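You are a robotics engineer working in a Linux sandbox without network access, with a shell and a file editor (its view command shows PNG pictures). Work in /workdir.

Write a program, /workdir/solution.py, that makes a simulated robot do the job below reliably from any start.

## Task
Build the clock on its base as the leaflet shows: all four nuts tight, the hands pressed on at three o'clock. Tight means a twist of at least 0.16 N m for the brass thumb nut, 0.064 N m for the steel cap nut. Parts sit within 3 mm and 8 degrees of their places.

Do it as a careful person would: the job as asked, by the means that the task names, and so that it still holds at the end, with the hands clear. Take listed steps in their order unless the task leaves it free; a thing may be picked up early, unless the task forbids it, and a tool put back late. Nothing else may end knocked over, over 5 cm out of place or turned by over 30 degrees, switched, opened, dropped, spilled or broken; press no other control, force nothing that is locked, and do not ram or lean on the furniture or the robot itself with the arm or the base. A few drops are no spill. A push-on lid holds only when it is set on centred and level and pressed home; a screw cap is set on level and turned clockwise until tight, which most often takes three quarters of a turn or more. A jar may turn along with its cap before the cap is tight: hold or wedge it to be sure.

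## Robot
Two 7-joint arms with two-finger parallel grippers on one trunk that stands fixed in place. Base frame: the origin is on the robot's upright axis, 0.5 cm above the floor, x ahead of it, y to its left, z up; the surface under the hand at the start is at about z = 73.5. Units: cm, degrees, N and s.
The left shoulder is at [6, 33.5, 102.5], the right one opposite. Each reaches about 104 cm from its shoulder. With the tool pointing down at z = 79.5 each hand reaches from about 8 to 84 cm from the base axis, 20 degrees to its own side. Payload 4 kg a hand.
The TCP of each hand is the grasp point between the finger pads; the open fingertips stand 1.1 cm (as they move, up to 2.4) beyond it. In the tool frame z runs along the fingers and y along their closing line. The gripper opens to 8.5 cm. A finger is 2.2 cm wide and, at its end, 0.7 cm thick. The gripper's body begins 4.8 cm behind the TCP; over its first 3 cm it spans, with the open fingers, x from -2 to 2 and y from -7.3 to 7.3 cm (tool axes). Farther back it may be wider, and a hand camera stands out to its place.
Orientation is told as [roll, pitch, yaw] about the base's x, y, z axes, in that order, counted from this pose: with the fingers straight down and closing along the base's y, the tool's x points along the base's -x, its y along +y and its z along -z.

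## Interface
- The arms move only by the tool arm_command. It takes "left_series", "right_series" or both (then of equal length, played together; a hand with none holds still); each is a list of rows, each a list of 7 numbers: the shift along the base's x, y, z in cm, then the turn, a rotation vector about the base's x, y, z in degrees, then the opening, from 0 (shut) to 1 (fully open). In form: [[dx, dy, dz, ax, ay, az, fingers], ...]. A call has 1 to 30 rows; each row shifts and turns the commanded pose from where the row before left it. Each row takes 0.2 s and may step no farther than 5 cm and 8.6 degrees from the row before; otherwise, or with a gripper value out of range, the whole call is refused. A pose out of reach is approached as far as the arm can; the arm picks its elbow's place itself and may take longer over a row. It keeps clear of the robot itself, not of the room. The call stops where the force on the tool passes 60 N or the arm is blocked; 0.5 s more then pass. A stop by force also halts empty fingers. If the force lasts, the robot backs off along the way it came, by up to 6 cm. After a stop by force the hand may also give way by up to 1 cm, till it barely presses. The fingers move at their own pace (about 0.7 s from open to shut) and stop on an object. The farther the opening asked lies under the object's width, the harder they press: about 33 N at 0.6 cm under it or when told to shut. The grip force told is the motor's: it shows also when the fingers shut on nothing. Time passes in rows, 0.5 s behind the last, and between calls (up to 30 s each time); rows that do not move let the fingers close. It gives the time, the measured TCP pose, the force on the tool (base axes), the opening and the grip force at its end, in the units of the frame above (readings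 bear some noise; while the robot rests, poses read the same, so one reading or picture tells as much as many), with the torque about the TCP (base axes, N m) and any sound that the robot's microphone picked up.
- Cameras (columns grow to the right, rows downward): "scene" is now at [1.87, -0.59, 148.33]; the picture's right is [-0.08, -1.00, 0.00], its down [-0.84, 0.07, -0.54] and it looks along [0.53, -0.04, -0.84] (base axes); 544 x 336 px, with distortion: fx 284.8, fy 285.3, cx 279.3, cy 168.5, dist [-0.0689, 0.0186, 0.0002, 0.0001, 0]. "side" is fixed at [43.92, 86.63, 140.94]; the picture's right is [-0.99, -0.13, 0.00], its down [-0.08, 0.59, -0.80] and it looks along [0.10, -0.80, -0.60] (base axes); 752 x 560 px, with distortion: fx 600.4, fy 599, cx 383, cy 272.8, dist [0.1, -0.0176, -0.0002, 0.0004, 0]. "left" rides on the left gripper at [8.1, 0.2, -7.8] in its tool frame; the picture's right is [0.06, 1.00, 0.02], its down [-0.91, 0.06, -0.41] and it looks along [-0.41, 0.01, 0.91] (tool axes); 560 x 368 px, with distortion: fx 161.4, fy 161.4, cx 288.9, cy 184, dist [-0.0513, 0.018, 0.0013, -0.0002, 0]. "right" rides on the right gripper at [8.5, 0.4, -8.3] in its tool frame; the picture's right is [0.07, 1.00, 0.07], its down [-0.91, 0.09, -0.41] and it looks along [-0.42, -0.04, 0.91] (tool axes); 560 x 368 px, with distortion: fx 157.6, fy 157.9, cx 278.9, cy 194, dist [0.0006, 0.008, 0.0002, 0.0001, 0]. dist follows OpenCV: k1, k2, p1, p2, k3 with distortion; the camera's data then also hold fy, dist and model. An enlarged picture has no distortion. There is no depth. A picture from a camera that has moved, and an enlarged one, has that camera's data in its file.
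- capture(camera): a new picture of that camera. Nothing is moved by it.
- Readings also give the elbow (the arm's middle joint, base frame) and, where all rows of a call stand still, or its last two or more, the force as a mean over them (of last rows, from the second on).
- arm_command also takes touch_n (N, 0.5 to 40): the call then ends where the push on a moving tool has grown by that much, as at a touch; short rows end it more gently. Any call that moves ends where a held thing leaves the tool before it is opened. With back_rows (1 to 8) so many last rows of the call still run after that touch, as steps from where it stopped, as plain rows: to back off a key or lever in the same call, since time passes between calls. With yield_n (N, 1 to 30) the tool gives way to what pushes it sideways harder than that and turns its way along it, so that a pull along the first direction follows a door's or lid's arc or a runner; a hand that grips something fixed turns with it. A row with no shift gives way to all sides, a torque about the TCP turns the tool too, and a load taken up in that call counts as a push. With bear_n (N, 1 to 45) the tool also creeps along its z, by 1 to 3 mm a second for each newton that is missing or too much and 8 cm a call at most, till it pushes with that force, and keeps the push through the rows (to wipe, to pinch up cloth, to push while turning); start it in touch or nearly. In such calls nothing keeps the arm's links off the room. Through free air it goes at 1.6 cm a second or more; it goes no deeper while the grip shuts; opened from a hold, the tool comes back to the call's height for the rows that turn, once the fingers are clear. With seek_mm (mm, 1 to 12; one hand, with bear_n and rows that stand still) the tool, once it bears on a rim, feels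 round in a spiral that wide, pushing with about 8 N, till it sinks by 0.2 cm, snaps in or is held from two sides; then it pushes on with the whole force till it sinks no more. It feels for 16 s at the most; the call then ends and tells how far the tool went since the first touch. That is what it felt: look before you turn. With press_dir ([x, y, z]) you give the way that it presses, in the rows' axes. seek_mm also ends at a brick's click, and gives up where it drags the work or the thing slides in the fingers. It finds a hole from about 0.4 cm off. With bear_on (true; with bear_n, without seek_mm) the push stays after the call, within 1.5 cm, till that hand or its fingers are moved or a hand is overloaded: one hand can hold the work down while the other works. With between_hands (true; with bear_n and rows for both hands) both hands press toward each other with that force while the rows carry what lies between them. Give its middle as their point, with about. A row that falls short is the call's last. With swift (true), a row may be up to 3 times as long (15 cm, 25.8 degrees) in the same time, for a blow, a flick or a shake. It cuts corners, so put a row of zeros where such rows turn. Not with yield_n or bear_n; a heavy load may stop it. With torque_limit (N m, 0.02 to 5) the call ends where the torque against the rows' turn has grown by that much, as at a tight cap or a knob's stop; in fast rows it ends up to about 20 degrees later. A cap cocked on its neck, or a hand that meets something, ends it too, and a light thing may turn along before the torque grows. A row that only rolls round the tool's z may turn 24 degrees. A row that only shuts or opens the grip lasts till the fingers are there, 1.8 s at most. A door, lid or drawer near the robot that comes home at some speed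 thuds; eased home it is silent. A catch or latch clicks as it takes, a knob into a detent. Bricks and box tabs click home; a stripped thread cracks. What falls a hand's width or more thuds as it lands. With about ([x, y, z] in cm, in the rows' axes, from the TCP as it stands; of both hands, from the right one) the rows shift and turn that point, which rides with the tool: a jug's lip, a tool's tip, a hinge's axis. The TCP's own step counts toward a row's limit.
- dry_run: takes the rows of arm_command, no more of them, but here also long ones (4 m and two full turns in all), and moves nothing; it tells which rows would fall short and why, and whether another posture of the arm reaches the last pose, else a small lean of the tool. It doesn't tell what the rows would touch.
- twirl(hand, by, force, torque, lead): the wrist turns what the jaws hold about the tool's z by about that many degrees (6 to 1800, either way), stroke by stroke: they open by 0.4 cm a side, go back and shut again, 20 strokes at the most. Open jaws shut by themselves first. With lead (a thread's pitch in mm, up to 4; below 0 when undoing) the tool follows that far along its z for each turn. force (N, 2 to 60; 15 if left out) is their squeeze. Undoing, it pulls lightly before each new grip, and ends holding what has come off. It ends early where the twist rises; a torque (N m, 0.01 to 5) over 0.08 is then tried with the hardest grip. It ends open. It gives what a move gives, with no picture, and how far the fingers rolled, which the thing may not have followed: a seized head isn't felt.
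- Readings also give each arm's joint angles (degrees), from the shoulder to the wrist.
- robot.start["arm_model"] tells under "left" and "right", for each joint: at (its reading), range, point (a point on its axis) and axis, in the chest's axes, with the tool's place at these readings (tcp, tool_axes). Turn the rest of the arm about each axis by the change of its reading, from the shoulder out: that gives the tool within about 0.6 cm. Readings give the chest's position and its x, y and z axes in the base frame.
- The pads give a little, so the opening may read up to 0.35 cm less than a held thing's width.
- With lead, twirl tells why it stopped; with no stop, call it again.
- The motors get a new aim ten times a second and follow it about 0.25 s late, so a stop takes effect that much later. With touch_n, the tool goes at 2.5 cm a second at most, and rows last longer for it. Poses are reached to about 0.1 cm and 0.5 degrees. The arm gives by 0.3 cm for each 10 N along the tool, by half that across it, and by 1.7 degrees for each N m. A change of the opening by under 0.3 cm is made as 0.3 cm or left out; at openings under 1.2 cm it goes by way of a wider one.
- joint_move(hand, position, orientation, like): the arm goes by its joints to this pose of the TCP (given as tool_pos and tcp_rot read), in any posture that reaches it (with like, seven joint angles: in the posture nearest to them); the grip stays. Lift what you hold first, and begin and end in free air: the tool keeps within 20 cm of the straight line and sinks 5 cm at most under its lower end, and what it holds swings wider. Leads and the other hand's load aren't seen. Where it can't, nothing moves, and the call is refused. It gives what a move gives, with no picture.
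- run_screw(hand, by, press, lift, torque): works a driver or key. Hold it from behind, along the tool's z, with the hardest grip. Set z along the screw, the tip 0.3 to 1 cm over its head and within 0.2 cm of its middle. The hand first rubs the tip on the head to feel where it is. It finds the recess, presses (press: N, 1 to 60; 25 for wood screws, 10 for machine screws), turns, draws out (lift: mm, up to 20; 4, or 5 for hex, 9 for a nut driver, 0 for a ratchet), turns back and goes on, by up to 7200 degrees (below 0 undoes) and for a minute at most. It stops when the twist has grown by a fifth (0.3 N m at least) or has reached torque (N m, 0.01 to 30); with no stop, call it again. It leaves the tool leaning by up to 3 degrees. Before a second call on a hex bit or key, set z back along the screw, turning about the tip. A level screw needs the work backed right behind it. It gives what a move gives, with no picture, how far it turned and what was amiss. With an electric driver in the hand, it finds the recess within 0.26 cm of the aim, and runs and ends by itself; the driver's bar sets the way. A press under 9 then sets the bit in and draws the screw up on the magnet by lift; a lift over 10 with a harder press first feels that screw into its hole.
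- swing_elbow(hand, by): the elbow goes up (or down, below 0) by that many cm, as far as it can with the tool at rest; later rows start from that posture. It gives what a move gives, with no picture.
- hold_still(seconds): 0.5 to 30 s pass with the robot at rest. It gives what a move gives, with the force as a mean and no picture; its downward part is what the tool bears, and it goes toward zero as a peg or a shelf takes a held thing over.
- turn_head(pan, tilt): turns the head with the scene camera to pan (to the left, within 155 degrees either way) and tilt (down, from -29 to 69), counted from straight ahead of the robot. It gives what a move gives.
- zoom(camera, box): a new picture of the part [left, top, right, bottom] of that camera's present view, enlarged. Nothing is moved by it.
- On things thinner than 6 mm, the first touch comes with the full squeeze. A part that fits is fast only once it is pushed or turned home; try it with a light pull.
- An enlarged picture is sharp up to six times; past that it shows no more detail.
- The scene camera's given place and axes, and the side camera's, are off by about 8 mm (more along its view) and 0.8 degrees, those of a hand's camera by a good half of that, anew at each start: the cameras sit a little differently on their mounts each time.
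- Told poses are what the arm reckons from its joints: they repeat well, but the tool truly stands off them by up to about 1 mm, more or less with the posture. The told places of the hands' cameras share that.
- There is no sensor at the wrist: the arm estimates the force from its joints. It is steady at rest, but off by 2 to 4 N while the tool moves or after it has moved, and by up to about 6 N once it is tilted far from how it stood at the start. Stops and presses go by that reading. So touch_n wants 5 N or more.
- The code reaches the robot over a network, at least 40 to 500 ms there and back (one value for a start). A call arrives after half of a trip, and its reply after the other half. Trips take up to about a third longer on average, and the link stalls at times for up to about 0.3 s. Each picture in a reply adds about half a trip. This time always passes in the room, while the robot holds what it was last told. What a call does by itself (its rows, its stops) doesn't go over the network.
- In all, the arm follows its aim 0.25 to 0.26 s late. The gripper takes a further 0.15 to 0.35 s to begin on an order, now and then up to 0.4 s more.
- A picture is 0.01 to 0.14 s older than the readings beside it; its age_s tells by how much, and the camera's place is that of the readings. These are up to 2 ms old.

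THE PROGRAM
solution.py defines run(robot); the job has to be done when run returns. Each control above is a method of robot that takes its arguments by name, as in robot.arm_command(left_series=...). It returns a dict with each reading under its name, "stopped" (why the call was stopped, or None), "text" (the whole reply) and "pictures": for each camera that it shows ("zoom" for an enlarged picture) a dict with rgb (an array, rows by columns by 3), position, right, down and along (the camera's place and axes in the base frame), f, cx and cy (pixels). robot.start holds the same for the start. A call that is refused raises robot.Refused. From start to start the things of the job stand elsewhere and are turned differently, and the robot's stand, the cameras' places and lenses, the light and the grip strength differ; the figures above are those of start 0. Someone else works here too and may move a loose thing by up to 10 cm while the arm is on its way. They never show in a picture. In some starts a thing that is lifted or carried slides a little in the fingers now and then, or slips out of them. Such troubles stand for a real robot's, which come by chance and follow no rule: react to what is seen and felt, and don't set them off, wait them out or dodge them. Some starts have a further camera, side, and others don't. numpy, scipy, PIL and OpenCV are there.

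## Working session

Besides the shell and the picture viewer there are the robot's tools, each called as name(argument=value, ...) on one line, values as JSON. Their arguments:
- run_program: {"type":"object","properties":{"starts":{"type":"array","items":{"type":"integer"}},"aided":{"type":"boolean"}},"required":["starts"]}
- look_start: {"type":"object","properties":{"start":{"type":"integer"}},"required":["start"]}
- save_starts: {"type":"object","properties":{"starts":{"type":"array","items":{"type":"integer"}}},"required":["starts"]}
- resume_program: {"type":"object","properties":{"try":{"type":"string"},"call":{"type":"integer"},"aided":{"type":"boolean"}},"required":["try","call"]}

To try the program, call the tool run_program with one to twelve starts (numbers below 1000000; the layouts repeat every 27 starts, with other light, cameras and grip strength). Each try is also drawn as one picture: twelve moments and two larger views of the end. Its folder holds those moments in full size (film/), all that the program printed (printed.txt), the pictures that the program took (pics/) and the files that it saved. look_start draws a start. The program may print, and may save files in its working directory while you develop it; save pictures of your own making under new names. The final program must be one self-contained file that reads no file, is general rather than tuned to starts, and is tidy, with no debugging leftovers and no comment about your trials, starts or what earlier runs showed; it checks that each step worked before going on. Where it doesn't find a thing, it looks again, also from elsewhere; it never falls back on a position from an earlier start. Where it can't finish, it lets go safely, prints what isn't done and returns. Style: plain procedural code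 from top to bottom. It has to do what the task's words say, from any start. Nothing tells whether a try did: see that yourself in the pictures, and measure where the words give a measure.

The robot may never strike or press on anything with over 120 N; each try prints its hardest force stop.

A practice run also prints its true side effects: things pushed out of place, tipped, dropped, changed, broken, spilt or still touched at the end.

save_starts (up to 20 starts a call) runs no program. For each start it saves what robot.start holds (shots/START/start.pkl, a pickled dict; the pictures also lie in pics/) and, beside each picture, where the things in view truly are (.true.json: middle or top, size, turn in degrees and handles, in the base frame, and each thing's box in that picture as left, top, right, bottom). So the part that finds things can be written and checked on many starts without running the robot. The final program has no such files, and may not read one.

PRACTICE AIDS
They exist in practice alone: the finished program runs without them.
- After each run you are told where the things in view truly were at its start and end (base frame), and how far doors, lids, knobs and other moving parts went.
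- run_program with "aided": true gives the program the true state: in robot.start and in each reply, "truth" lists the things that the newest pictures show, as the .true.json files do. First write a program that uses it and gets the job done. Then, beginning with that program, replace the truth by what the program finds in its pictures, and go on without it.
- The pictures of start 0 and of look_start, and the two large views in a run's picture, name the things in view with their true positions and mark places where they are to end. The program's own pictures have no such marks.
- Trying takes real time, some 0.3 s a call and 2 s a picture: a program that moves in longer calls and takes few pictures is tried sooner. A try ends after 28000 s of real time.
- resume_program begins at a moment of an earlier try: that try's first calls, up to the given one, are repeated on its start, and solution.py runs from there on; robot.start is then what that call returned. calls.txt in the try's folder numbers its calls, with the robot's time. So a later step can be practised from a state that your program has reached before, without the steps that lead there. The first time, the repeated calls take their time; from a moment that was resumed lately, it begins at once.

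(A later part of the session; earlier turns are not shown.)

run_program(starts=[28,29,30,31,32,33,34,35,36,37,38,39], aided=true)

```text
start 28: the program ran to its end; ended at 68 s after 97 calls; force stops 0; side effects: none; picture: runs/012_start28/film.png
truly, at the start (base frame, cm): clock base middle [67.3, 13.9, 79.6], turned -73.0 degrees; spring barrel middle [46.7, 35.1, 74.3], turned -20.0 degrees; centre wheel middle [62.4, 53.8, 76.3], turned -122.0 degrees; copper third wheel middle [45.1, 13.5, 74.6], turned 112.0 degrees; steel escape wheel middle [54.5, 51.0, 74.5], turned 1.0 degrees; black anchor middle [84.6, 20.7, 74.1], turned 101.0 degrees; brass bridge middle [52.0, 9.2, 74.8], turned -73.0 degrees; clock bell middle [57.8, -21.6, 74.4], turned 19.0 degrees; small hour wheel middle [46.3, 2.0, 74.1], turned 26.0 degrees; dial ring middle [75.9, -18.3, 74.1], turned -68.0 degrees; brass thumb nut middle [75.6, 50.6, 73.9], turned -56.0 degrees; brass thumb nut middle [51.0, -20.5, 73.9], turned -109.0 degrees; brass thumb nut middle [62.2, -28.9, 73.9], turned -129.0 degrees; short hour hand middle [55.9, -28.3, 73.8], turned 113.0 degrees; long minute hand middle [89.6, -27.6, 73.8], turned -114.0 degrees; steel cap nut middle [45.6, 42.8, 74.0], turned -105.0 degrees
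truly, at the end (base frame, cm): clock base middle [67.3, 13.9, 79.6], turned -73.0 degrees; spring barrel middle [46.7, 35.1, 74.3], turned -20.0 degrees; centre wheel middle [62.4, 53.8, 76.3], turned -122.0 degrees; copper third wheel middle [45.1, 13.5, 74.6], turned 112.0 degrees; steel escape wheel middle [54.5, 51.0, 74.5], turned 1.0 degrees; black anchor middle [84.6, 20.7, 74.1], turned 101.0 degrees; brass bridge middle [52.0, 9.2, 74.8], turned -73.0 degrees; clock bell middle [57.8, -21.6, 74.4], turned 19.0 degrees; small hour wheel middle [46.3, 2.0, 74.1], turned 26.0 degrees; dial ring middle [75.9, -18.3, 74.1], turned -68.0 degrees; brass thumb nut middle [75.6, 50.6, 73.9], turned -56.0 degrees; brass thumb nut middle [51.0, -20.5, 73.9], turned -109.0 degrees; brass thumb nut middle [62.2, -28.9, 73.9], turned -129.0 degrees; short hour hand middle [55.9, -28.3, 73.8], turned 113.0 degrees; long minute hand middle [89.6, -27.6, 73.8], turned -114.0 degrees; steel cap nut middle [45.6, 42.8, 74.0], turned -105.0 degrees
[-72.    17.97   0.    81.31   0.    80.72  22.  ] [-71.5, 18.3, 1.0, 80.8, -0.2, 81.0, 22.7] 7.1
[-72.    17.97   0.    81.31  -0.    80.72  22.  ] [-69.5, 18.1, 4.0, 81.1, -1.2, 80.6, 23.4] 14.0
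left -100 5 [-1.   -7.51 21.  ] [-0.12  0.08  0.03] [  26.   57.    0.   33.    5.   91. -109.] [22.5, 57.3, -13.1, 34.0, 15.7, 91.3, -112.2] 22.8
left -45 25 [-3.68 -1.91 21.  ] [0.04 0.01 0.12] [ 31.  37.   0.  79.  27.  53. -72.] [20.7, 38.0, -17.0, 79.0, 39.1, 57.3, -80.4] 26.0
left 0 45 [ 6.47 -2.05 19.  ] [-0.01  0.03 -0.04] [18. 38.  0. 94.  0.  2. -0.] [10.0, 39.0, -11.0, 94.3, 70.7, 5.9, -66.4] 29.1
left 45 25 [-1.91  3.68 21.  ] [-0.09 -0.07 -0.03] [  4.  37.   0.  79. -27.  53.  72.] [-28.9, 60.5, -78.8, 77.9, 50.7, 62.8, 19.9] 32.5
left 100 5 [ 3.5   6.71 21.  ] [ 0.07  0.03 -0.09] [  9.  57.   0.  33.  -5.  91. 109.] [-4.4, 68.5, -75.1, 31.1, 61.0, 101.1, 90.4] 35.7
right -100 5 [-12.22  -0.    21.  ] [ 0.02 -0.02  0.  ] [  46.   64.    0.   19.    5.   99. -108.] [41.6, 64.1, -26.8, 21.0, 28.7, 98.7, -112.9] 48.3
right -45 25 [-4.11  0.53 21.  ] [-0.   -0.08 -0.06] [ 48.  56.   0.  40.  22.  70. -61.] [40.4, 58.1, -25.2, 40.3, 44.5, 74.4, -67.9] 51.4
right 0 45 [-0.17 -0.13 19.  ] [-0.03  0.04  0.01] [38. 45.  0. 81. -0. 10.  0.] [22.2, 48.2, -28.0, 80.1, 66.5, 18.8, -53.1] 54.5
right 45 25 [-0.53 -4.11 21.  ] [-0.08  0.11 -0.1 ] [ 27.  56.   0.  40. -22.  70.  61.] [10.9, 70.1, -77.3, 38.5, 53.7, 77.2, 34.6] 57.8
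right 100 5 [ -3.13 -11.82  21.  ] [ 0.08 -0.09  0.07] [ 29.  64.   0.  19.  -5.  99. 108.] [21.3, 69.6, -69.6, 19.3, 59.2, 103.2, 96.7] 61.0
calls 97 real 72 cpu 1

start 29: the program ran to its end; ended at 62 s after 97 calls; force stops 0; side effects: none; picture: runs/012_start29/film.png
truly, at the start (base frame, cm): clock base middle [73.5, -14.8, 81.0], turned -86.0 degrees; spring barrel middle [59.7, 24.1, 75.7], turned 56.0 degrees; centre wheel middle [78.8, 10.2, 77.7], turned 23.0 degrees; copper third wheel middle [90.0, 22.4, 76.0], turned -35.0 degrees; steel escape wheel middle [77.8, 21.6, 76.9], turned 6.0 degrees; black anchor middle [60.5, -27.3, 75.4], turned -47.0 degrees; brass bridge middle [54.4, -11.5, 76.1], turned 71.0 degrees; clock bell middle [57.7, 8.8, 75.7], turned 88.0 degrees; small hour wheel middle [69.5, 10.3, 75.5], turned -32.0 degrees; dial ring middle [76.4, -40.3, 75.4], turned -95.0 degrees; brass thumb nut middle [60.8, -41.6, 75.2], turned -59.0 degrees; brass thumb nut middle [67.3, 39.2, 75.2], turned 104.0 degrees; brass thumb nut middle [52.4, -30.8, 75.2], turned 47.0 degrees; short hour hand middle [58.0, -52.9, 75.1], turned 17.0 degrees; long minute hand middle [77.0, -51.6, 75.1], turned -85.0 degrees; steel cap nut middle [53.6, -34.5, 75.4], turned 127.0 degrees
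truly, at the end (base frame, cm): clock base middle [73.5, -14.8, 81.0], turned -86.0 degrees; spring barrel middle [59.7, 24.1, 75.7], turned 56.0 degrees; centre wheel middle [78.8, 10.2, 77.7], turned 23.0 degrees; copper third wheel middle [90.0, 22.4, 76.0], turned -35.0 degrees; steel escape wheel middle [77.8, 21.6, 76.9], turned 6.0 degrees; black anchor middle [60.5, -27.3, 75.4], turned -47.0 degrees; brass bridge middle [54.4, -11.5, 76.1], turned 71.0 degrees; clock bell middle [57.7, 8.8, 75.7], turned 88.0 degrees; small hour wheel middle [69.5, 10.3, 75.5], turned -32.0 degrees; dial ring middle [76.4, -40.3, 75.4], turned -95.0 degrees; brass thumb nut middle [60.8, -41.6, 75.2], turned -59.0 degrees; brass thumb nut middle [67.3, 39.2, 75.2], turned 104.0 degrees; brass thumb nut middle [52.4, -30.8, 75.2], turned 47.0 degrees; short hour hand middle [58.0, -52.9, 75.1], turned 17.0 degrees; long minute hand middle [77.0, -51.6, 75.1], turned -85.0 degrees; steel cap nut middle [53.6, -34.5, 75.4], turned 127.0 degrees
[-72.    17.97   0.    81.31   0.    80.72  22.  ] [-70.3, 18.4, 3.0, 80.6, -1.2, 81.1, 23.3] 6.8
[-72.    17.97   0.    81.31  -0.    80.72  22.  ] [-71.1, 18.3, 1.8, 80.8, -0.7, 81.0, 23.0] 15.9
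left -100 5 [-17.1    3.03  21.  ] [-0.06  0.06 -0.01] [  44.   63.    0.   19.    5.  100. -108.] [39.7, 63.5, -26.9, 19.7, 28.7, 100.9, -112.3] 23.6
      #35 ['left hand out of reach, approached as far as the arm can: row 2 (row 2: joint 4 at its end (1 is at the should']
left -45 25 [-6.53  1.06 21.  ] [-8.56  1.68 -0.07] [ 46.  63.   0.  23.  21.  80. -56.] [44.5, 71.0, -23.3, 1.4, 32.7, 108.7, -95.3] 25.1
left 0 45 [-0.17  0.12 19.  ] [ 0.08  0.1  -0.01] [35. 51.  0. 65.  0. 19. -0.] [26.8, 51.8, -17.6, 65.4, 33.2, 21.0, -23.0] 29.0
left 45 25 [-3.13  5.83 21.  ] [ 0.03 -0.11 -0.03] [ 25.  63.   0.  23. -21.  80.  56.] [17.0, 67.9, -55.5, 22.9, 32.9, 80.1, 44.8] 31.6
      #56 ['left hand out of reach, approached as far as the arm can: row 3 (row 3: joint 4 at its end (1 is at the should']
left 100 5 [-8.45 15.17 21.  ] [ 3.45 -6.39 -0.05] [ 27.  63.   0.  19.  -5. 100. 108.] [24.1, 72.4, -54.3, 2.3, 36.0, 99.2, 67.8] 33.2
right -100 5 [-5.53  6.22 21.  ] [-0.07 -0.03  0.08] [  24.   59.    0.   26.    5.   96. -108.] [21.2, 59.6, -11.6, 26.1, 14.6, 96.7, -110.8] 45.5
right -45 25 [-3.6   2.05 21.  ] [0.02 0.04 0.03] [ 27.  44.   0.  63.  24.  61. -66.] [20.5, 44.3, -13.7, 63.6, 35.2, 63.4, -72.4] 48.2
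right 0 45 [ 0.76  0.21 19.  ] [-0.01 -0.01 -0.07] [15. 37.  0. 94. -0.  4.  0.] [5.7, 37.8, -14.2, 93.6, 58.2, 8.4, -53.0] 50.8
right 45 25 [-2.05 -3.6  21.  ] [-0.1  -0.04  0.16] [  3.  44.   0.  63. -24.  61.  66.] [-22.8, 61.2, -73.2, 62.0, 45.6, 67.7, 27.8] 53.7
right 100 5 [-1.58 -8.17 21.  ] [ 0.05 -0.06 -0.06] [  7.  59.   0.  26.  -5.  96. 108.] [-3.6, 66.9, -67.1, 24.9, 54.6, 102.1, 94.3] 56.5
calls 97 real 69 cpu 1

start 30: the program ran to its end; ended at 64 s after 98 calls; force stops 0; side effects: none; picture: runs/012_start30/film.png
truly, at the start (base frame, cm): clock base middle [73.8, -4.5, 80.5], turned -103.0 degrees; spring barrel middle [59.2, 15.2, 75.2], turned 145.0 degrees; centre wheel middle [73.4, 42.3, 76.2], turned 51.0 degrees; copper third wheel middle [73.6, 26.2, 76.5], turned 46.0 degrees; steel escape wheel middle [83.1, 33.9, 75.4], turned 44.0 degrees; black anchor middle [48.7, -34.0, 75.0], turned -52.0 degrees; brass bridge middle [55.4, -3.8, 75.7], turned 94.0 degrees; clock bell middle [55.1, 27.5, 75.3], turned 154.0 degrees; small hour wheel middle [46.0, -28.7, 75.0], turned 153.0 degrees; dial ring middle [67.4, -34.5, 75.0], turned -91.0 degrees; brass thumb nut middle [54.6, 41.5, 74.8], turned 23.0 degrees; brass thumb nut middle [54.3, -28.7, 74.8], turned -72.0 degrees; brass thumb nut middle [50.0, -15.5, 74.8], turned -67.0 degrees; short hour hand middle [51.6, -42.0, 74.7], turned -31.0 degrees; long minute hand middle [65.2, -55.4, 74.7], turned -95.0 degrees; steel cap nut middle [48.1, 1.3, 74.9], turned -166.0 degrees
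truly, at the end (base frame, cm): clock base middle [73.8, -4.5, 80.5], turned -103.0 degrees; spring barrel middle [59.2, 15.2, 75.2], turned 145.0 degrees; centre wheel middle [73.4, 42.3, 76.2], turned 51.0 degrees; copper third wheel middle [73.6, 26.2, 76.5], turned 46.0 degrees; steel escape wheel middle [83.1, 33.9, 75.4], turned 44.0 degrees; black anchor middle [48.7, -34.0, 75.0], turned -52.0 degrees; brass bridge middle [55.4, -3.8, 75.7], turned 94.0 degrees; clock bell middle [55.1, 27.5, 75.3], turned 154.0 degrees; small hour wheel middle [46.0, -28.7, 75.0], turned 153.0 degrees; dial ring middle [67.4, -34.5, 75.0], turned -91.0 degrees; brass thumb nut middle [54.6, 41.5, 74.8], turned 23.0 degrees; brass thumb nut middle [54.3, -28.7, 74.8], turned -72.0 degrees; brass thumb nut middle [50.0, -15.5, 74.8], turned -67.0 degrees; short hour hand middle [51.6, -42.0, 74.7], turned -31.0 degrees; long minute hand middle [65.2, -55.4, 74.7], turned -95.0 degrees; steel cap nut middle [48.1, 1.3, 74.9], turned -166.0 degrees
[-72.    17.97   0.    81.31   0.    80.72  22.  ] [-70.4, 18.3, 2.6, 80.9, -0.7, 80.8, 22.9] 6.9
[-72.    17.97   0.    81.31  -0.    80.72  22.  ] [-72.1, 18.4, 0.2, 80.8, 0.0, 80.9, 22.3] 13.2
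left -100 5 [-12.96  -1.31  21.  ] [-0.05 -0.04  0.06] [  38.   61.    0.   23.    5.   98. -108.] [33.7, 61.6, -20.8, 24.0, 23.0, 97.5, -112.4] 21.5
left -45 25 [-3.98 -1.13 21.  ] [ 0.02  0.07 -0.1 ] [ 40.  57.   0.  37.  21.  72. -60.] [33.9, 58.1, -19.6, 37.2, 39.2, 75.4, -65.2] 24.5
left 0 45 [-0.19  0.1  19.  ] [-0.07 -0.02  0.08] [29. 44.  0. 79. -0. 11.  0.] [15.9, 46.8, -23.9, 79.1, 56.8, 17.8, -45.5] 27.3
left 45 25 [-1.13  3.98 21.  ] [ 0.03  0.09 -0.13] [ 19.  57.   0.  37. -21.  72.  60.] [3.2, 68.9, -73.8, 36.4, 49.7, 77.4, 36.4] 30.3
left 100 5 [-5.7  11.72 21.  ] [0.   0.05 0.08] [ 21.  61.   0.  23.  -5.  98. 108.] [11.5, 67.7, -66.6, 22.6, 55.3, 102.4, 95.6] 33.4
right -100 5 [-9.07  4.25 21.  ] [-0.08  0.05 -0.01] [  32.   61.    0.   22.    5.   98. -108.] [28.1, 61.2, -17.0, 24.2, 19.5, 97.1, -111.5] 45.4
right -45 25 [-3.84  1.55 21.  ] [0.04 0.1  0.04] [ 34.  49.   0.  53.  23.  65. -64.] [27.2, 50.6, -17.6, 52.5, 38.1, 68.6, -70.4] 48.4
right 0 45 [-0.2  -0.08 19.  ] [-0.05 -0.07 -0.02] [23. 40.  0. 89. -0.  6. -0.] [11.6, 41.5, -18.3, 88.4, 59.9, 11.8, -52.8] 51.3
right 45 25 [-1.55 -3.84 21.  ] [-0.07 -0.03  0.02] [ 12.  49.   0.  53. -23.  65.  64.] [-9.8, 65.0, -73.1, 51.1, 47.2, 71.9, 31.6] 54.4
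right 100 5 [-3.24 -9.48 21.  ] [0.03 0.02 0.02] [ 14.  61.   0.  22.  -5.  98. 108.] [5.2, 68.0, -68.1, 22.8, 56.6, 102.4, 94.7] 57.4
calls 98 real 69 cpu 1

start 31: the program ran to its end; ended at 97 s after 96 calls; force stops 0; side effects: none; picture: runs/012_start31/film.png
truly, at the start (base frame, cm): clock base middle [65.3, 19.1, 80.4], turned -78.0 degrees; spring barrel middle [54.4, 41.9, 75.1], turned -163.0 degrees; centre wheel middle [75.1, 54.2, 76.1], turned 98.0 degrees; copper third wheel middle [45.4, 45.3, 75.4], turned -114.0 degrees; steel escape wheel middle [76.8, 38.9, 75.3], turned 171.0 degrees; black anchor middle [57.6, -0.2, 74.8], turned 77.0 degrees; brass bridge middle [52.0, 19.7, 75.5], turned -83.0 degrees; clock bell middle [51.1, -7.6, 75.1], turned -153.0 degrees; small hour wheel middle [44.1, 22.4, 74.9], turned 128.0 degrees; dial ring middle [77.2, -6.0, 74.8], turned 17.0 degrees; brass thumb nut middle [47.6, 8.1, 74.6], turned -19.0 degrees; brass thumb nut middle [39.8, 53.4, 74.6], turned -71.0 degrees; brass thumb nut middle [56.9, -6.6, 74.6], turned 138.0 degrees; short hour hand middle [57.1, -13.8, 74.5], turned -4.0 degrees; long minute hand middle [62.9, -22.6, 74.5], turned -25.0 degrees; steel cap nut middle [55.1, 58.9, 74.8], turned -47.0 degrees
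truly, at the end (base frame, cm): clock base middle [65.3, 19.1, 80.4], turned -78.0 degrees; spring barrel middle [54.4, 41.9, 75.1], turned -163.0 degrees; centre wheel middle [75.1, 54.2, 76.1], turned 98.0 degrees; copper third wheel middle [45.4, 45.3, 75.4], turned -114.0 degrees; steel escape wheel middle [76.8, 38.9, 75.3], turned 171.0 degrees; black anchor middle [57.6, -0.2, 74.8], turned 77.0 degrees; brass bridge middle [52.0, 19.7, 75.5], turned -83.0 degrees; clock bell middle [51.1, -7.6, 75.1], turned -153.0 degrees; small hour wheel middle [44.1, 22.4, 74.9], turned 128.0 degrees; dial ring middle [77.2, -6.0, 74.8], turned 17.0 degrees; brass thumb nut middle [47.6, 8.1, 74.6], turned -19.0 degrees; brass thumb nut middle [39.8, 53.4, 74.6], turned -71.0 degrees; brass thumb nut middle [56.9, -6.6, 74.6], turned 138.0 degrees; short hour hand middle [57.1, -13.8, 74.5], turned -4.0 degrees; long minute hand middle [62.9, -22.6, 74.5], turned -25.0 degrees; steel cap nut middle [55.1, 58.9, 74.8], turned -47.0 degrees
[-72.    17.97   0.    81.31   0.    80.72  22.  ] [-70.2, 18.4, 3.1, 80.6, -1.0, 81.2, 23.1] 8.9
[-72.    17.97   0.    81.31  -0.    80.72  22.  ] [-70.9, 18.4, 2.3, 80.8, -1.0, 81.0, 23.1] 15.6
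left -100 5 [-0.46 -7.56 21.  ] [-0.06 -0.01 -0.02] [  23.   50.    0.   46.    5.   85. -110.] [18.0, 50.8, -12.3, 46.0, 14.3, 86.1, -113.6] 31.9
left -45 25 [-3.53 -2.17 21.  ] [-0.04  0.05  0.04] [ 27.  32.   0.  86.  27.  52. -74.] [16.8, 33.4, -16.6, 85.9, 38.6, 55.2, -82.1] 36.7
left 0 45 [ 9.52 -2.28 19.  ] [ 0.07  0.02 -0.09] [13. 37.  0. 95. -0.  3.  0.] [3.3, 38.5, -15.1, 94.0, 67.6, 8.4, -62.0] 41.9
left 45 25 [-2.17  3.53 21.  ] [-0.09  0.01  0.12] [ -1.  32.   0.  86. -27.  52.  74.] [-37.5, 57.1, -79.4, 84.4, 48.1, 60.1, 18.9] 46.3
left 100 5 [ 3.01  6.94 21.  ] [ 0.07  0.03 -0.08] [  4.  50.   0.  46.  -5.  85. 110.] [-15.1, 65.2, -76.2, 44.9, 57.8, 97.7, 84.0] 51.5
right -100 5 [-13.69  -2.15  21.  ] [-0.06 -0.06  0.1 ] [  50.   63.    0.   19.    5.  100. -108.] [45.4, 64.8, -32.1, 18.5, 33.8, 101.6, -112.5] 65.8
right -45 25 [-4.13  0.26 21.  ] [ 0.06 -0.07  0.13] [ 52.  61.   0.  30.  21.  76. -58.] [46.6, 61.2, -21.0, 30.1, 40.1, 78.3, -63.2] 71.8
right 0 45 [-0.16 -0.14 19.  ] [-0.05  0.01 -0.05] [41. 46.  0. 76. -0. 13.  0.] [27.7, 49.0, -25.8, 75.7, 56.4, 19.3, -43.5] 76.8
right 45 25 [-0.26 -4.13 21.  ] [-0.01 -0.01 -0.03] [ 31.  61.   0.  30. -21.  76.  58.] [19.1, 70.0, -72.8, 29.4, 49.9, 79.7, 39.1] 82.2
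      #89 ['right hand out of reach, approached as far as the arm can: row 5 (row 5: joint 4 at its end (1 is at the shoul']
right 100 5 [ -3.82 -13.32  21.  ] [ 1.56  4.52 -0.02] [ 33.  63.   0.  19.  -5. 100. 108.] [30.2, 72.7, -71.3, 2.9, 55.4, 102.9, 77.2] 87.2
calls 96 real 89 cpu 1

start 32: the program ran to its end; ended at 76 s after 98 calls; force stops 0; side effects: none; picture: runs/012_start32/film.png
truly, at the start (base frame, cm): clock base middle [78.2, -9.7, 80.1], turned -112.0 degrees; spring barrel middle [61.7, 20.0, 74.8], turned -16.0 degrees; centre wheel middle [87.8, 18.7, 75.8], turned 13.0 degrees; copper third wheel middle [66.3, 31.5, 75.1], turned 170.0 degrees; steel escape wheel middle [58.1, 28.5, 75.0], turned -75.0 degrees; black anchor middle [54.0, -37.7, 74.6], turned 95.0 degrees; brass bridge middle [53.7, -8.9, 75.3], turned 81.0 degrees; clock bell middle [71.3, 19.1, 74.9], turned 69.0 degrees; small hour wheel middle [75.1, 36.6, 74.6], turned 176.0 degrees; dial ring middle [73.4, -36.2, 74.6], turned -85.0 degrees; brass thumb nut middle [55.2, -26.7, 74.4], turned -35.0 degrees; brass thumb nut middle [49.8, -28.1, 74.4], turned 106.0 degrees; brass thumb nut middle [60.5, -46.6, 74.4], turned -30.0 degrees; short hour hand middle [61.6, -38.2, 74.3], turned 84.0 degrees; long minute hand middle [46.1, -49.0, 74.3], turned 67.0 degrees; steel cap nut middle [55.1, 7.9, 74.5], turned -86.0 degrees
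truly, at the end (base frame, cm): clock base middle [78.2, -9.7, 80.1], turned -112.0 degrees; spring barrel middle [61.7, 20.0, 74.8], turned -16.0 degrees; centre wheel middle [87.8, 18.7, 75.8], turned 13.0 degrees; copper third wheel middle [66.3, 31.5, 75.1], turned 170.0 degrees; steel escape wheel middle [58.1, 28.5, 75.0], turned -75.0 degrees; black anchor middle [54.0, -37.7, 74.6], turned 95.0 degrees; brass bridge middle [53.7, -8.9, 75.3], turned 81.0 degrees; clock bell middle [71.3, 19.1, 74.9], turned 69.0 degrees; small hour wheel middle [75.1, 36.6, 74.6], turned 176.0 degrees; dial ring middle [73.4, -36.2, 74.6], turned -85.0 degrees; brass thumb nut middle [55.2, -26.7, 74.4], turned -35.0 degrees; brass thumb nut middle [49.8, -28.1, 74.4], turned 106.0 degrees; brass thumb nut middle [60.5, -46.6, 74.4], turned -30.0 degrees; short hour hand middle [61.6, -38.2, 74.3], turned 84.0 degrees; long minute hand middle [46.1, -49.0, 74.3], turned 67.0 degrees; steel cap nut middle [55.1, 7.9, 74.5], turned -86.0 degrees
[-72.    17.97   0.    81.31   0.    80.72  22.  ] [-69.7, 18.4, 3.6, 80.6, -1.0, 81.2, 23.3] 6.8
[-72.    17.97   0.    81.31  -0.    80.72  22.  ] [-71.4, 18.4, 1.5, 80.7, -0.6, 81.0, 22.8] 13.9
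left -100 5 [-18.15   2.13  21.  ] [ 0.1  -0.07 -0.01] [  39.   63.    0.   20.    5.   99. -108.] [35.7, 63.9, -22.4, 19.6, 25.0, 99.8, -111.9] 25.7
      #35 ['left hand out of reach, approached as far as the arm can: row 2 (row 2: joint 4 at its end (1 is at the should']
left -45 25 [-7.45  1.03 21.  ] [-8.49  0.85  0.02] [ 41.  63.   0.  24.  21.  79. -57.] [39.8, 71.4, -19.2, 1.6, 28.9, 107.7, -94.9] 28.3
left 0 45 [-0.18  0.11 19.  ] [0.05 0.02 0.01] [31. 53.  0. 62. -0. 20.  0.] [27.0, 52.8, -7.4, 62.6, 13.5, 20.0, -9.3] 33.1
left 45 25 [-4.45  6.06 21.  ] [-0.06  0.05 -0.03] [ 21.  63.   0.  24. -21.  79.  57.] [13.7, 65.1, -36.1, 25.7, 13.8, 76.4, 49.1] 36.8
      #55 ['left hand out of reach, approached as far as the arm can: row 3 (row 3: joint 4 at its end (1 is at the should']
left 100 5 [-10.52  14.94  21.  ] [ 3.97 -6.03 -0.1 ] [ 22.  63.   0.  20.  -5.  99. 108.] [18.4, 71.3, -34.7, 6.2, 16.1, 96.6, 68.3] 39.9
right -100 5 [-10.57   4.39  21.  ] [-0.09 -0.09 -0.05] [  27.   62.    0.   21.    5.   98. -108.] [24.3, 62.6, -12.2, 21.4, 15.7, 98.5, -110.2] 53.3
right -45 25 [-3.69  1.87 21.  ] [-0.04  0.01  0.07] [ 29.  54.   0.  45.  22.  69. -62.] [24.5, 54.2, -12.1, 44.3, 32.5, 70.9, -64.8] 57.2
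right 0 45 [-0.2  -0.07 19.  ] [ 0.01  0.04 -0.09] [18. 43.  0. 84.  0.  9. -0.] [8.1, 44.0, -16.3, 83.8, 51.0, 11.4, -43.9] 60.9
right 45 25 [-1.87 -3.69 21.  ] [ 0.02 -0.02  0.07] [  7.  54.   0.  45. -22.  69.  62.] [-10.5, 66.0, -69.6, 43.6, 45.5, 73.4, 34.7] 64.7
right 100 5 [-5.94 -9.79 21.  ] [ 0.02  0.01 -0.03] [ 10.  62.   0.  21.  -5.  98. 108.] [2.0, 68.2, -62.9, 19.7, 52.6, 102.7, 97.0] 68.6
calls 98 real 79 cpu 1

start 33: the program ran to its end; ended at 73 s after 95 calls; force stops 0; side effects: none; picture: runs/012_start33/film.png
truly, at the start (base frame, cm): clock base middle [65.7, 13.3, 80.1], turned -68.0 degrees; spring barrel middle [50.4, 35.9, 74.8], turned -55.0 degrees; centre wheel middle [61.9, 41.8, 76.8], turned -180.0 degrees; copper third wheel middle [61.0, 34.7, 76.1], turned -150.0 degrees; steel escape wheel middle [68.6, 53.8, 75.0], turned -92.0 degrees; black anchor middle [56.3, 61.8, 74.5], turned -40.0 degrees; brass bridge middle [46.9, 9.6, 75.2], turned 96.0 degrees; clock bell middle [43.0, 51.3, 74.8], turned -114.0 degrees; small hour wheel middle [55.4, -18.1, 74.6], turned 61.0 degrees; dial ring middle [79.9, -13.1, 74.5], turned -86.0 degrees; brass thumb nut middle [63.0, -8.7, 74.3], turned 24.0 degrees; brass thumb nut middle [63.0, -17.6, 74.3], turned -65.0 degrees; brass thumb nut middle [37.5, 41.5, 74.3], turned 66.0 degrees; short hour hand middle [61.6, -31.9, 74.2], turned 31.0 degrees; long minute hand middle [78.9, -27.6, 74.2], turned -154.0 degrees; steel cap nut middle [49.2, -15.2, 74.5], turned -98.0 degrees
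truly, at the end (base frame, cm): clock base middle [65.7, 13.3, 80.1], turned -68.0 degrees; spring barrel middle [50.4, 35.9, 74.8], turned -55.0 degrees; centre wheel middle [61.9, 41.8, 76.8], turned -180.0 degrees; copper third wheel middle [61.0, 34.7, 76.1], turned -150.0 degrees; steel escape wheel middle [68.6, 53.8, 75.0], turned -92.0 degrees; black anchor middle [56.3, 61.8, 74.5], turned -40.0 degrees; brass bridge middle [46.9, 9.6, 75.2], turned 96.0 degrees; clock bell middle [43.0, 51.3, 74.8], turned -114.0 degrees; small hour wheel middle [55.4, -18.1, 74.6], turned 61.0 degrees; dial ring middle [79.9, -13.1, 74.5], turned -86.0 degrees; brass thumb nut middle [63.0, -8.7, 74.3], turned 24.0 degrees; brass thumb nut middle [63.0, -17.6, 74.3], turned -65.0 degrees; brass thumb nut middle [37.5, 41.5, 74.3], turned 66.0 degrees; short hour hand middle [61.6, -31.9, 74.2], turned 31.0 degrees; long minute hand middle [78.9, -27.6, 74.2], turned -154.0 degrees; steel cap nut middle [49.2, -15.2, 74.5], turned -98.0 degrees
[-72.    17.97   0.    81.31   0.    80.72  22.  ] [-70.8, 18.3, 2.2, 80.8, -0.8, 80.9, 23.0] 7.7
[-72.    17.97   0.    81.31  -0.    80.72  22.  ] [-70.7, 18.4, 2.2, 80.8, -0.6, 81.0, 22.8] 14.5
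left -100 5 [-1.12 -7.49 21.  ] [-0.07  0.01 -0.06] [  27.   54.    0.   38.    5.   89. -109.] [22.7, 54.7, -14.6, 38.9, 16.5, 89.4, -113.7] 24.9
left -45 25 [-3.71 -1.85 21.  ] [ 0.1  -0.04  0.08] [ 32.  35.   0.  82.  27.  53. -73.] [20.4, 36.5, -19.1, 81.2, 40.2, 57.6, -81.4] 28.3
left 0 45 [ 7.38 -2.47 19.  ] [-0.03  0.02 -0.12] [19. 38.  0. 95.  0.  3. -0.] [9.3, 38.5, -13.6, 94.7, 72.5, 7.2, -67.7] 31.8
left 45 25 [-1.85  3.71 21.  ] [-0.03  0.04  0.02] [  5.  35.   0.  82. -27.  53.  73.] [-29.8, 59.2, -79.2, 80.3, 49.7, 62.1, 19.7] 35.2
left 100 5 [ 3.62  6.65 21.  ] [0.06 0.04 0.05] [ 10.  54.   0.  38.  -5.  89. 109.] [-6.0, 66.8, -75.3, 36.9, 59.6, 99.9, 87.5] 38.9
right -100 5 [-11.43   0.53  21.  ] [ 0.05  0.02 -0.05] [  46.   62.    0.   23.    5.   97. -108.] [41.4, 62.7, -28.1, 23.8, 29.7, 97.9, -113.9] 51.7
right -45 25 [-4.11  0.51 21.  ] [ 0.05 -0.02  0.03] [ 49.  53.   0.  46.  22.  68. -62.] [39.3, 55.4, -27.6, 45.6, 46.3, 73.5, -70.6] 55.1
right 0 45 [-0.17 -0.13 19.  ] [ 0.03 -0.05 -0.02] [38. 43.  0. 84. -0.  8.  0.] [21.1, 46.2, -29.3, 83.7, 70.3, 18.6, -57.3] 58.6
right 45 25 [-0.51 -4.11 21.  ] [0.04 0.03 0.01] [ 27.  53.   0.  46. -22.  68.  62.] [7.8, 69.0, -79.2, 45.2, 54.8, 75.6, 31.3] 62.4
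right 100 5 [ -2.26 -11.22  21.  ] [-0.05 -0.01  0.05] [ 29.  62.   0.  23.  -5.  97. 108.] [20.3, 68.8, -71.7, 22.9, 60.5, 103.1, 94.6] 66.0
calls 95 real 76 cpu 1

start 34: the program ran to its end; ended at 79 s after 98 calls; force stops 0; side effects: none; picture: runs/012_start34/film.png
truly, at the start (base frame, cm): clock base middle [73.3, 15.1, 79.4], turned -64.0 degrees; spring barrel middle [41.9, 54.9, 74.1], turned 177.0 degrees; centre wheel middle [64.8, 55.7, 76.1], turned 175.0 degrees; copper third wheel middle [75.5, 50.6, 74.4], turned -149.0 degrees; steel escape wheel middle [56.1, 53.2, 74.3], turned 14.0 degrees; black anchor middle [65.4, -22.0, 73.9], turned 116.0 degrees; brass bridge middle [57.4, 9.7, 74.6], turned 108.0 degrees; clock bell middle [51.0, 28.4, 74.2], turned 169.0 degrees; small hour wheel middle [67.5, -14.8, 73.9], turned 30.0 degrees; dial ring middle [83.8, -12.6, 73.9], turned -39.0 degrees; brass thumb nut middle [54.7, 35.7, 73.7], turned -83.0 degrees; brass thumb nut middle [47.2, 44.3, 73.7], turned -57.0 degrees; brass thumb nut middle [66.2, -2.3, 73.7], turned -167.0 degrees; short hour hand middle [64.4, -29.2, 73.6], turned -64.0 degrees; long minute hand middle [90.2, -31.5, 73.6], turned 11.0 degrees; steel cap nut middle [67.3, -7.3, 73.8], turned 125.0 degrees
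truly, at the end (base frame, cm): clock base middle [73.3, 15.1, 79.4], turned -64.0 degrees; spring barrel middle [41.9, 54.9, 74.1], turned 177.0 degrees; centre wheel middle [64.8, 55.7, 76.1], turned 175.0 degrees; copper third wheel middle [75.5, 50.6, 74.4], turned -149.0 degrees; steel escape wheel middle [56.1, 53.2, 74.3], turned 14.0 degrees; black anchor middle [65.4, -22.0, 73.9], turned 116.0 degrees; brass bridge middle [57.4, 9.7, 74.6], turned 108.0 degrees; clock bell middle [51.0, 28.4, 74.2], turned 169.0 degrees; small hour wheel middle [67.5, -14.8, 73.9], turned 30.0 degrees; dial ring middle [83.8, -12.6, 73.9], turned -39.0 degrees; brass thumb nut middle [54.7, 35.7, 73.7], turned -83.0 degrees; brass thumb nut middle [47.2, 44.3, 73.7], turned -57.0 degrees; brass thumb nut middle [66.2, -2.3, 73.7], turned -167.0 degrees; short hour hand middle [64.4, -29.2, 73.6], turned -64.0 degrees; long minute hand middle [90.2, -31.5, 73.6], turned 11.0 degrees; steel cap nut middle [67.3, -7.3, 73.8], turned 125.0 degrees
[-72.    17.97   0.    81.31   0.    80.72  22.  ] [-71.3, 18.6, 1.4, 80.5, -0.4, 81.2, 22.7] 10.1
[-72.    17.97   0.    81.31  -0.    80.72  22.  ] [-69.5, 18.2, 3.9, 80.9, -1.1, 80.8, 23.5] 16.9
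left -100 5 [-4.54 -6.5  21.  ] [-0.04 -0.    0.07] [  24.   61.    0.   24.    5.   96. -108.] [21.4, 61.6, -10.9, 24.4, 14.5, 96.3, -110.2] 28.2
left -45 25 [-3.59 -2.06 21.  ] [ 0.   -0.08  0.11] [ 27.  44.   0.  66.  25.  59. -68.] [20.6, 44.6, -12.9, 65.4, 34.9, 61.4, -73.6] 31.9
left 0 45 [ 1.73 -0.47 19.  ] [-0.08  0.07 -0.05] [15. 39.  0. 93. -0.  3. -0.] [9.6, 39.2, -7.9, 93.7, 61.2, 4.6, -57.8] 35.7
left 45 25 [-2.06  3.59 21.  ] [ 0.04 -0.06 -0.08] [  3.  44.   0.  66. -25.  59.  68.] [-23.6, 62.6, -73.6, 64.0, 47.7, 66.0, 26.3] 39.7
left 100 5 [-0.65  7.9  21.  ] [0.06 0.04 0.11] [  7.  61.   0.  24.  -5.  96. 108.] [-2.3, 68.7, -67.2, 22.3, 56.2, 102.1, 95.7] 43.7
right -100 5 [-17.09  -3.1   21.  ] [-0.17  0.    0.02] [  44.   62.    0.   23.    5.   97. -108.] [39.2, 62.0, -25.6, 25.8, 27.2, 96.1, -114.2] 56.5
      #70 ['right hand out of reach, approached as far as the arm can: row 3 (row 3: joint 4 at its end (1 is at the shoul']
right -45 25 [-5.71 -0.5  21.  ] [-8.01 -2.01 -0.02] [ 46.  66.   0.  19.  21.  81. -56.] [44.9, 71.9, -20.5, 2.4, 32.0, 105.7, -89.7] 59.5
right 0 45 [-0.17 -0.12 19.  ] [-0.06  0.09 -0.07] [36. 52.  0. 66.  0. 17. -0.] [23.2, 54.5, -26.8, 65.8, 50.3, 22.9, -34.9] 64.3
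right 45 25 [-2.29 -5.25 21.  ] [ 0.   -0.05  0.07] [ 26.  66.   0.  19. -21.  81.  56.] [18.0, 71.7, -67.1, 19.2, 45.1, 82.0, 44.4] 68.2
      #91 ['right hand out of reach, approached as far as the arm can: row 3 (row 3: joint 4 at its end (1 is at the shoul']
right 100 5 [ -8.38 -15.21  21.  ] [4.49 7.42 0.02] [ 27.  62.   0.  23.  -5.  97. 108.] [24.9, 74.3, -65.3, 1.2, 46.4, 96.7, 64.7] 71.0
calls 98 real 78 cpu 1

start 35: the program ran to its end; ended at 93 s after 97 calls; force stops 0; side effects: none; picture: runs/012_start35/film.png
truly, at the start (base frame, cm): clock base middle [66.2, -2.3, 81.2], turned -68.0 degrees; spring barrel middle [47.3, -35.4, 75.9], turned 17.0 degrees; centre wheel middle [51.3, 36.5, 76.9], turned -140.0 degrees; copper third wheel middle [77.3, 40.0, 76.2], turned 69.0 degrees; steel escape wheel middle [67.6, 43.1, 76.1], turned 31.0 degrees; black anchor middle [56.8, -30.6, 75.7], turned 42.0 degrees; brass bridge middle [46.5, -0.9, 76.4], turned 98.0 degrees; clock bell middle [55.3, 20.2, 76.0], turned 167.0 degrees; small hour wheel middle [45.3, 26.1, 75.7], turned -178.0 degrees; dial ring middle [85.4, -25.9, 75.7], turned 11.0 degrees; brass thumb nut middle [52.0, -21.6, 75.5], turned -70.0 degrees; brass thumb nut middle [62.4, -22.9, 75.5], turned -78.0 degrees; brass thumb nut middle [60.6, 36.8, 75.5], turned 84.0 degrees; short hour hand middle [53.6, -47.1, 75.4], turned 98.0 degrees; long minute hand middle [70.0, -48.5, 75.4], turned 47.0 degrees; steel cap nut middle [78.3, 11.7, 75.6], turned 101.0 degrees
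truly, at the end (base frame, cm): clock base middle [66.2, -2.3, 81.2], turned -68.0 degrees; spring barrel middle [47.3, -35.4, 75.9], turned 17.0 degrees; centre wheel middle [51.3, 36.5, 76.9], turned -140.0 degrees; copper third wheel middle [77.3, 40.0, 76.2], turned 69.0 degrees; steel escape wheel middle [67.6, 43.1, 76.1], turned 31.0 degrees; black anchor middle [56.8, -30.6, 75.7], turned 42.0 degrees; brass bridge middle [46.5, -0.9, 76.4], turned 98.0 degrees; clock bell middle [55.3, 20.2, 76.0], turned 167.0 degrees; small hour wheel middle [45.3, 26.1, 75.7], turned -178.0 degrees; dial ring middle [85.4, -25.9, 75.7], turned 11.0 degrees; brass thumb nut middle [52.0, -21.6, 75.5], turned -70.0 degrees; brass thumb nut middle [62.4, -22.9, 75.5], turned -78.0 degrees; brass thumb nut middle [60.6, 36.8, 75.5], turned 84.0 degrees; short hour hand middle [53.6, -47.1, 75.4], turned 98.0 degrees; long minute hand middle [70.0, -48.5, 75.4], turned 47.0 degrees; steel cap nut middle [78.3, 11.7, 75.6], turned 101.0 degrees
[-72.    17.97   0.    81.31   0.    80.72  22.  ] [-71.0, 18.3, 1.9, 80.7, -0.6, 81.1, 22.6] 9.7
[-72.    17.97   0.    81.31  -0.    80.72  22.  ] [-70.3, 18.3, 2.9, 80.8, -0.9, 80.9, 23.0] 16.4
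left -100 5 [-6.97 -4.54 21.  ] [-0.08  0.08 -0.03] [  39.   59.    0.   26.    5.   97. -108.] [34.3, 59.9, -22.6, 27.0, 24.2, 97.0, -113.3] 31.8
left -45 25 [-4.01 -1.03 21.  ] [-0.03  0.    0.02] [ 43.  43.   0.  63.  24.  61. -66.] [30.4, 45.8, -25.6, 63.1, 43.9, 67.3, -76.6] 36.6
left 0 45 [ 0.68 -0.4  19.  ] [-0.05  0.05 -0.05] [31. 37.  0. 94. -0.  4.  0.] [16.0, 38.7, -22.4, 94.1, 75.3, 12.2, -67.4] 41.5
left 45 25 [-1.03  4.01 21.  ] [ 0.03 -0.01  0.  ] [ 19.  43.   0.  63. -24.  61.  66.] [-8.2, 63.6, -78.8, 62.4, 51.6, 69.9, 24.9] 46.5
left 100 5 [ 0.62  8.29 21.  ] [-0.07  0.04  0.01] [ 22.  59.   0.  26.  -5.  97. 108.] [11.6, 67.6, -71.8, 24.8, 59.1, 103.5, 93.6] 51.4
right -100 5 [-4.02  6.32 21.  ] [-0.08 -0.09 -0.04] [  36.   62.    0.   20.    5.  100. -108.] [32.1, 62.4, -20.7, 20.9, 23.0, 99.9, -111.2] 65.7
right -45 25 [-3.94  1.26 21.  ] [0.03 0.04 0.17] [ 40.  40.   0.  69.  25.  59. -68.] [27.4, 42.3, -23.6, 69.2, 42.4, 64.1, -78.2] 70.2
right 0 45 [ 2.48  1.28 19.  ] [ 0.03  0.04 -0.07] [27. 36.  0. 95.  0.  4. -0.] [13.4, 38.4, -21.1, 94.1, 72.4, 11.7, -65.2] 74.8
right 45 25 [-1.26 -3.94 21.  ] [-0.03  0.01  0.03] [ 15.  40.   0.  69. -25.  59.  68.] [-14.9, 62.0, -79.1, 68.3, 50.5, 67.5, 22.9] 79.9
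right 100 5 [ 2.8  -6.94 21.  ] [-0.04 -0.04  0.03] [ 19.  62.   0.  20.  -5. 100. 108.] [10.3, 68.2, -70.9, 20.5, 59.7, 104.3, 96.1] 84.7
calls 97 real 84 cpu 1

start 36: the program ran to its end; ended at 109 s after 96 calls; force stops 0; side effects: none; picture: runs/012_start36/film.png
truly, at the start (base frame, cm): clock base middle [67.3, 21.4, 80.7], turned -69.0 degrees; spring barrel middle [52.3, 51.9, 75.4], turned 55.0 degrees; centre wheel middle [61.4, 58.0, 77.4], turned -172.0 degrees; copper third wheel middle [76.4, 40.6, 75.7], turned 81.0 degrees; steel escape wheel middle [76.4, 59.2, 75.6], turned 107.0 degrees; black anchor middle [59.5, 1.5, 75.1], turned 75.0 degrees; brass bridge middle [53.0, 16.4, 75.8], turned 97.0 degrees; clock bell middle [48.9, 71.1, 75.4], turned 149.0 degrees; small hour wheel middle [56.6, -8.3, 75.2], turned -157.0 degrees; dial ring middle [72.0, -8.5, 75.1], turned -52.0 degrees; brass thumb nut middle [45.1, 26.3, 74.9], turned -102.0 degrees; brass thumb nut middle [46.8, 31.9, 74.9], turned -18.0 degrees; brass thumb nut middle [53.6, -21.1, 74.9], turned 138.0 degrees; short hour hand middle [54.3, -30.2, 74.8], turned -161.0 degrees; long minute hand middle [74.5, -19.8, 74.8], turned -63.0 degrees; steel cap nut middle [59.1, 5.2, 75.1], turned 115.0 degrees
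truly, at the end (base frame, cm): clock base middle [67.3, 21.4, 80.7], turned -69.0 degrees; spring barrel middle [52.3, 51.9, 75.4], turned 55.0 degrees; centre wheel middle [61.4, 58.0, 77.4], turned -172.0 degrees; copper third wheel middle [76.4, 40.6, 75.7], turned 81.0 degrees; steel escape wheel middle [76.4, 59.2, 75.6], turned 107.0 degrees; black anchor middle [59.5, 1.5, 75.1], turned 75.0 degrees; brass bridge middle [53.0, 16.4, 75.8], turned 97.0 degrees; clock bell middle [48.9, 71.1, 75.4], turned 149.0 degrees; small hour wheel middle [56.6, -8.3, 75.2], turned -157.0 degrees; dial ring middle [72.0, -8.5, 75.1], turned -52.0 degrees; brass thumb nut middle [45.1, 26.3, 74.9], turned -102.0 degrees; brass thumb nut middle [46.8, 31.9, 74.9], turned -18.0 degrees; brass thumb nut middle [53.6, -21.1, 74.9], turned 138.0 degrees; short hour hand middle [54.3, -30.2, 74.8], turned -161.0 degrees; long minute hand middle [74.5, -19.8, 74.8], turned -63.0 degrees; steel cap nut middle [59.1, 5.2, 75.1], turned 115.0 degrees
[-72.    17.97   0.    81.31   0.    80.72  22.  ] [-70.4, 18.3, 2.6, 80.9, -0.8, 80.9, 22.9] 9.6
[-72.    17.97   0.    81.31  -0.    80.72  22.  ] [-69.3, 18.4, 4.0, 80.8, -1.1, 81.0, 23.4] 16.7
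left -100 5 [-0.13 -7.57 21.  ] [ 0.   -0.1   0.11] [  20.   53.    0.   40.    5.   89. -109.] [16.4, 53.3, -10.6, 39.8, 13.1, 89.2, -112.1] 36.4
left -45 25 [-3.43 -2.32 21.  ] [0.06 0.03 0.01] [ 25.  34.   0.  82.  27.  53. -73.] [15.3, 35.0, -14.8, 81.9, 36.7, 56.6, -79.2] 42.1
left 0 45 [ 7.65 -1.48 19.  ] [ 0.    0.07 -0.02] [11. 36.  0. 96. -0.  3.  0.] [3.7, 37.1, -10.6, 95.4, 63.9, 6.1, -60.3] 47.9
left 45 25 [-2.32  3.43 21.  ] [-0.08 -0.04  0.01] [ -3.  34.   0.  82. -27.  53.  73.] [-37.8, 57.4, -77.9, 80.7, 46.8, 61.2, 20.9] 53.0
left 100 5 [ 2.71  7.07 21.  ] [0.05 0.06 0.  ] [  2.  53.   0.  40.  -5.  89. 109.] [-14.3, 65.5, -73.7, 38.5, 57.5, 99.2, 87.2] 59.3
right -100 5 [-16.67  -4.88  21.  ] [0.01 0.11 0.18] [  50.   60.    0.   25.    5.   96. -108.] [44.3, 61.5, -31.6, 25.7, 32.3, 98.1, -115.3] 74.8
right -45 25 [-5.63 -1.1  21.  ] [-0.11 -0.02 -0.01] [ 52.  64.   0.  22.  21.  80. -56.] [56.4, 62.8, 24.4, 25.2, -2.3, 77.9, -50.8] 81.5
right 0 45 [-0.16 -0.14 19.  ] [ 0.11 -0.01  0.06] [42. 50.  0. 67.  0. 18. -0.] [40.1, 49.6, -2.2, 67.7, 2.5, 17.8, -1.2] 87.4
right 45 25 [-1.73 -5.47 21.  ] [ 0.03 -0.04 -0.08] [ 32.  64.   0.  22. -21.  80.  56.] [26.2, 64.5, -28.6, 24.2, 6.5, 77.3, 50.3] 93.3
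      #89 ['right hand out of reach, approached as far as the arm can: row 4 (row 4: joint 4 at its end (1 is at the shoul']
right 100 5 [ -6.74 -16.01  21.  ] [ 2.96  6.55 -0.03] [ 33.  60.   0.  25.  -5.  96. 108.] [30.4, 71.8, -26.0, 2.5, 8.4, 100.6, 71.8] 98.6
calls 96 real 95 cpu 1

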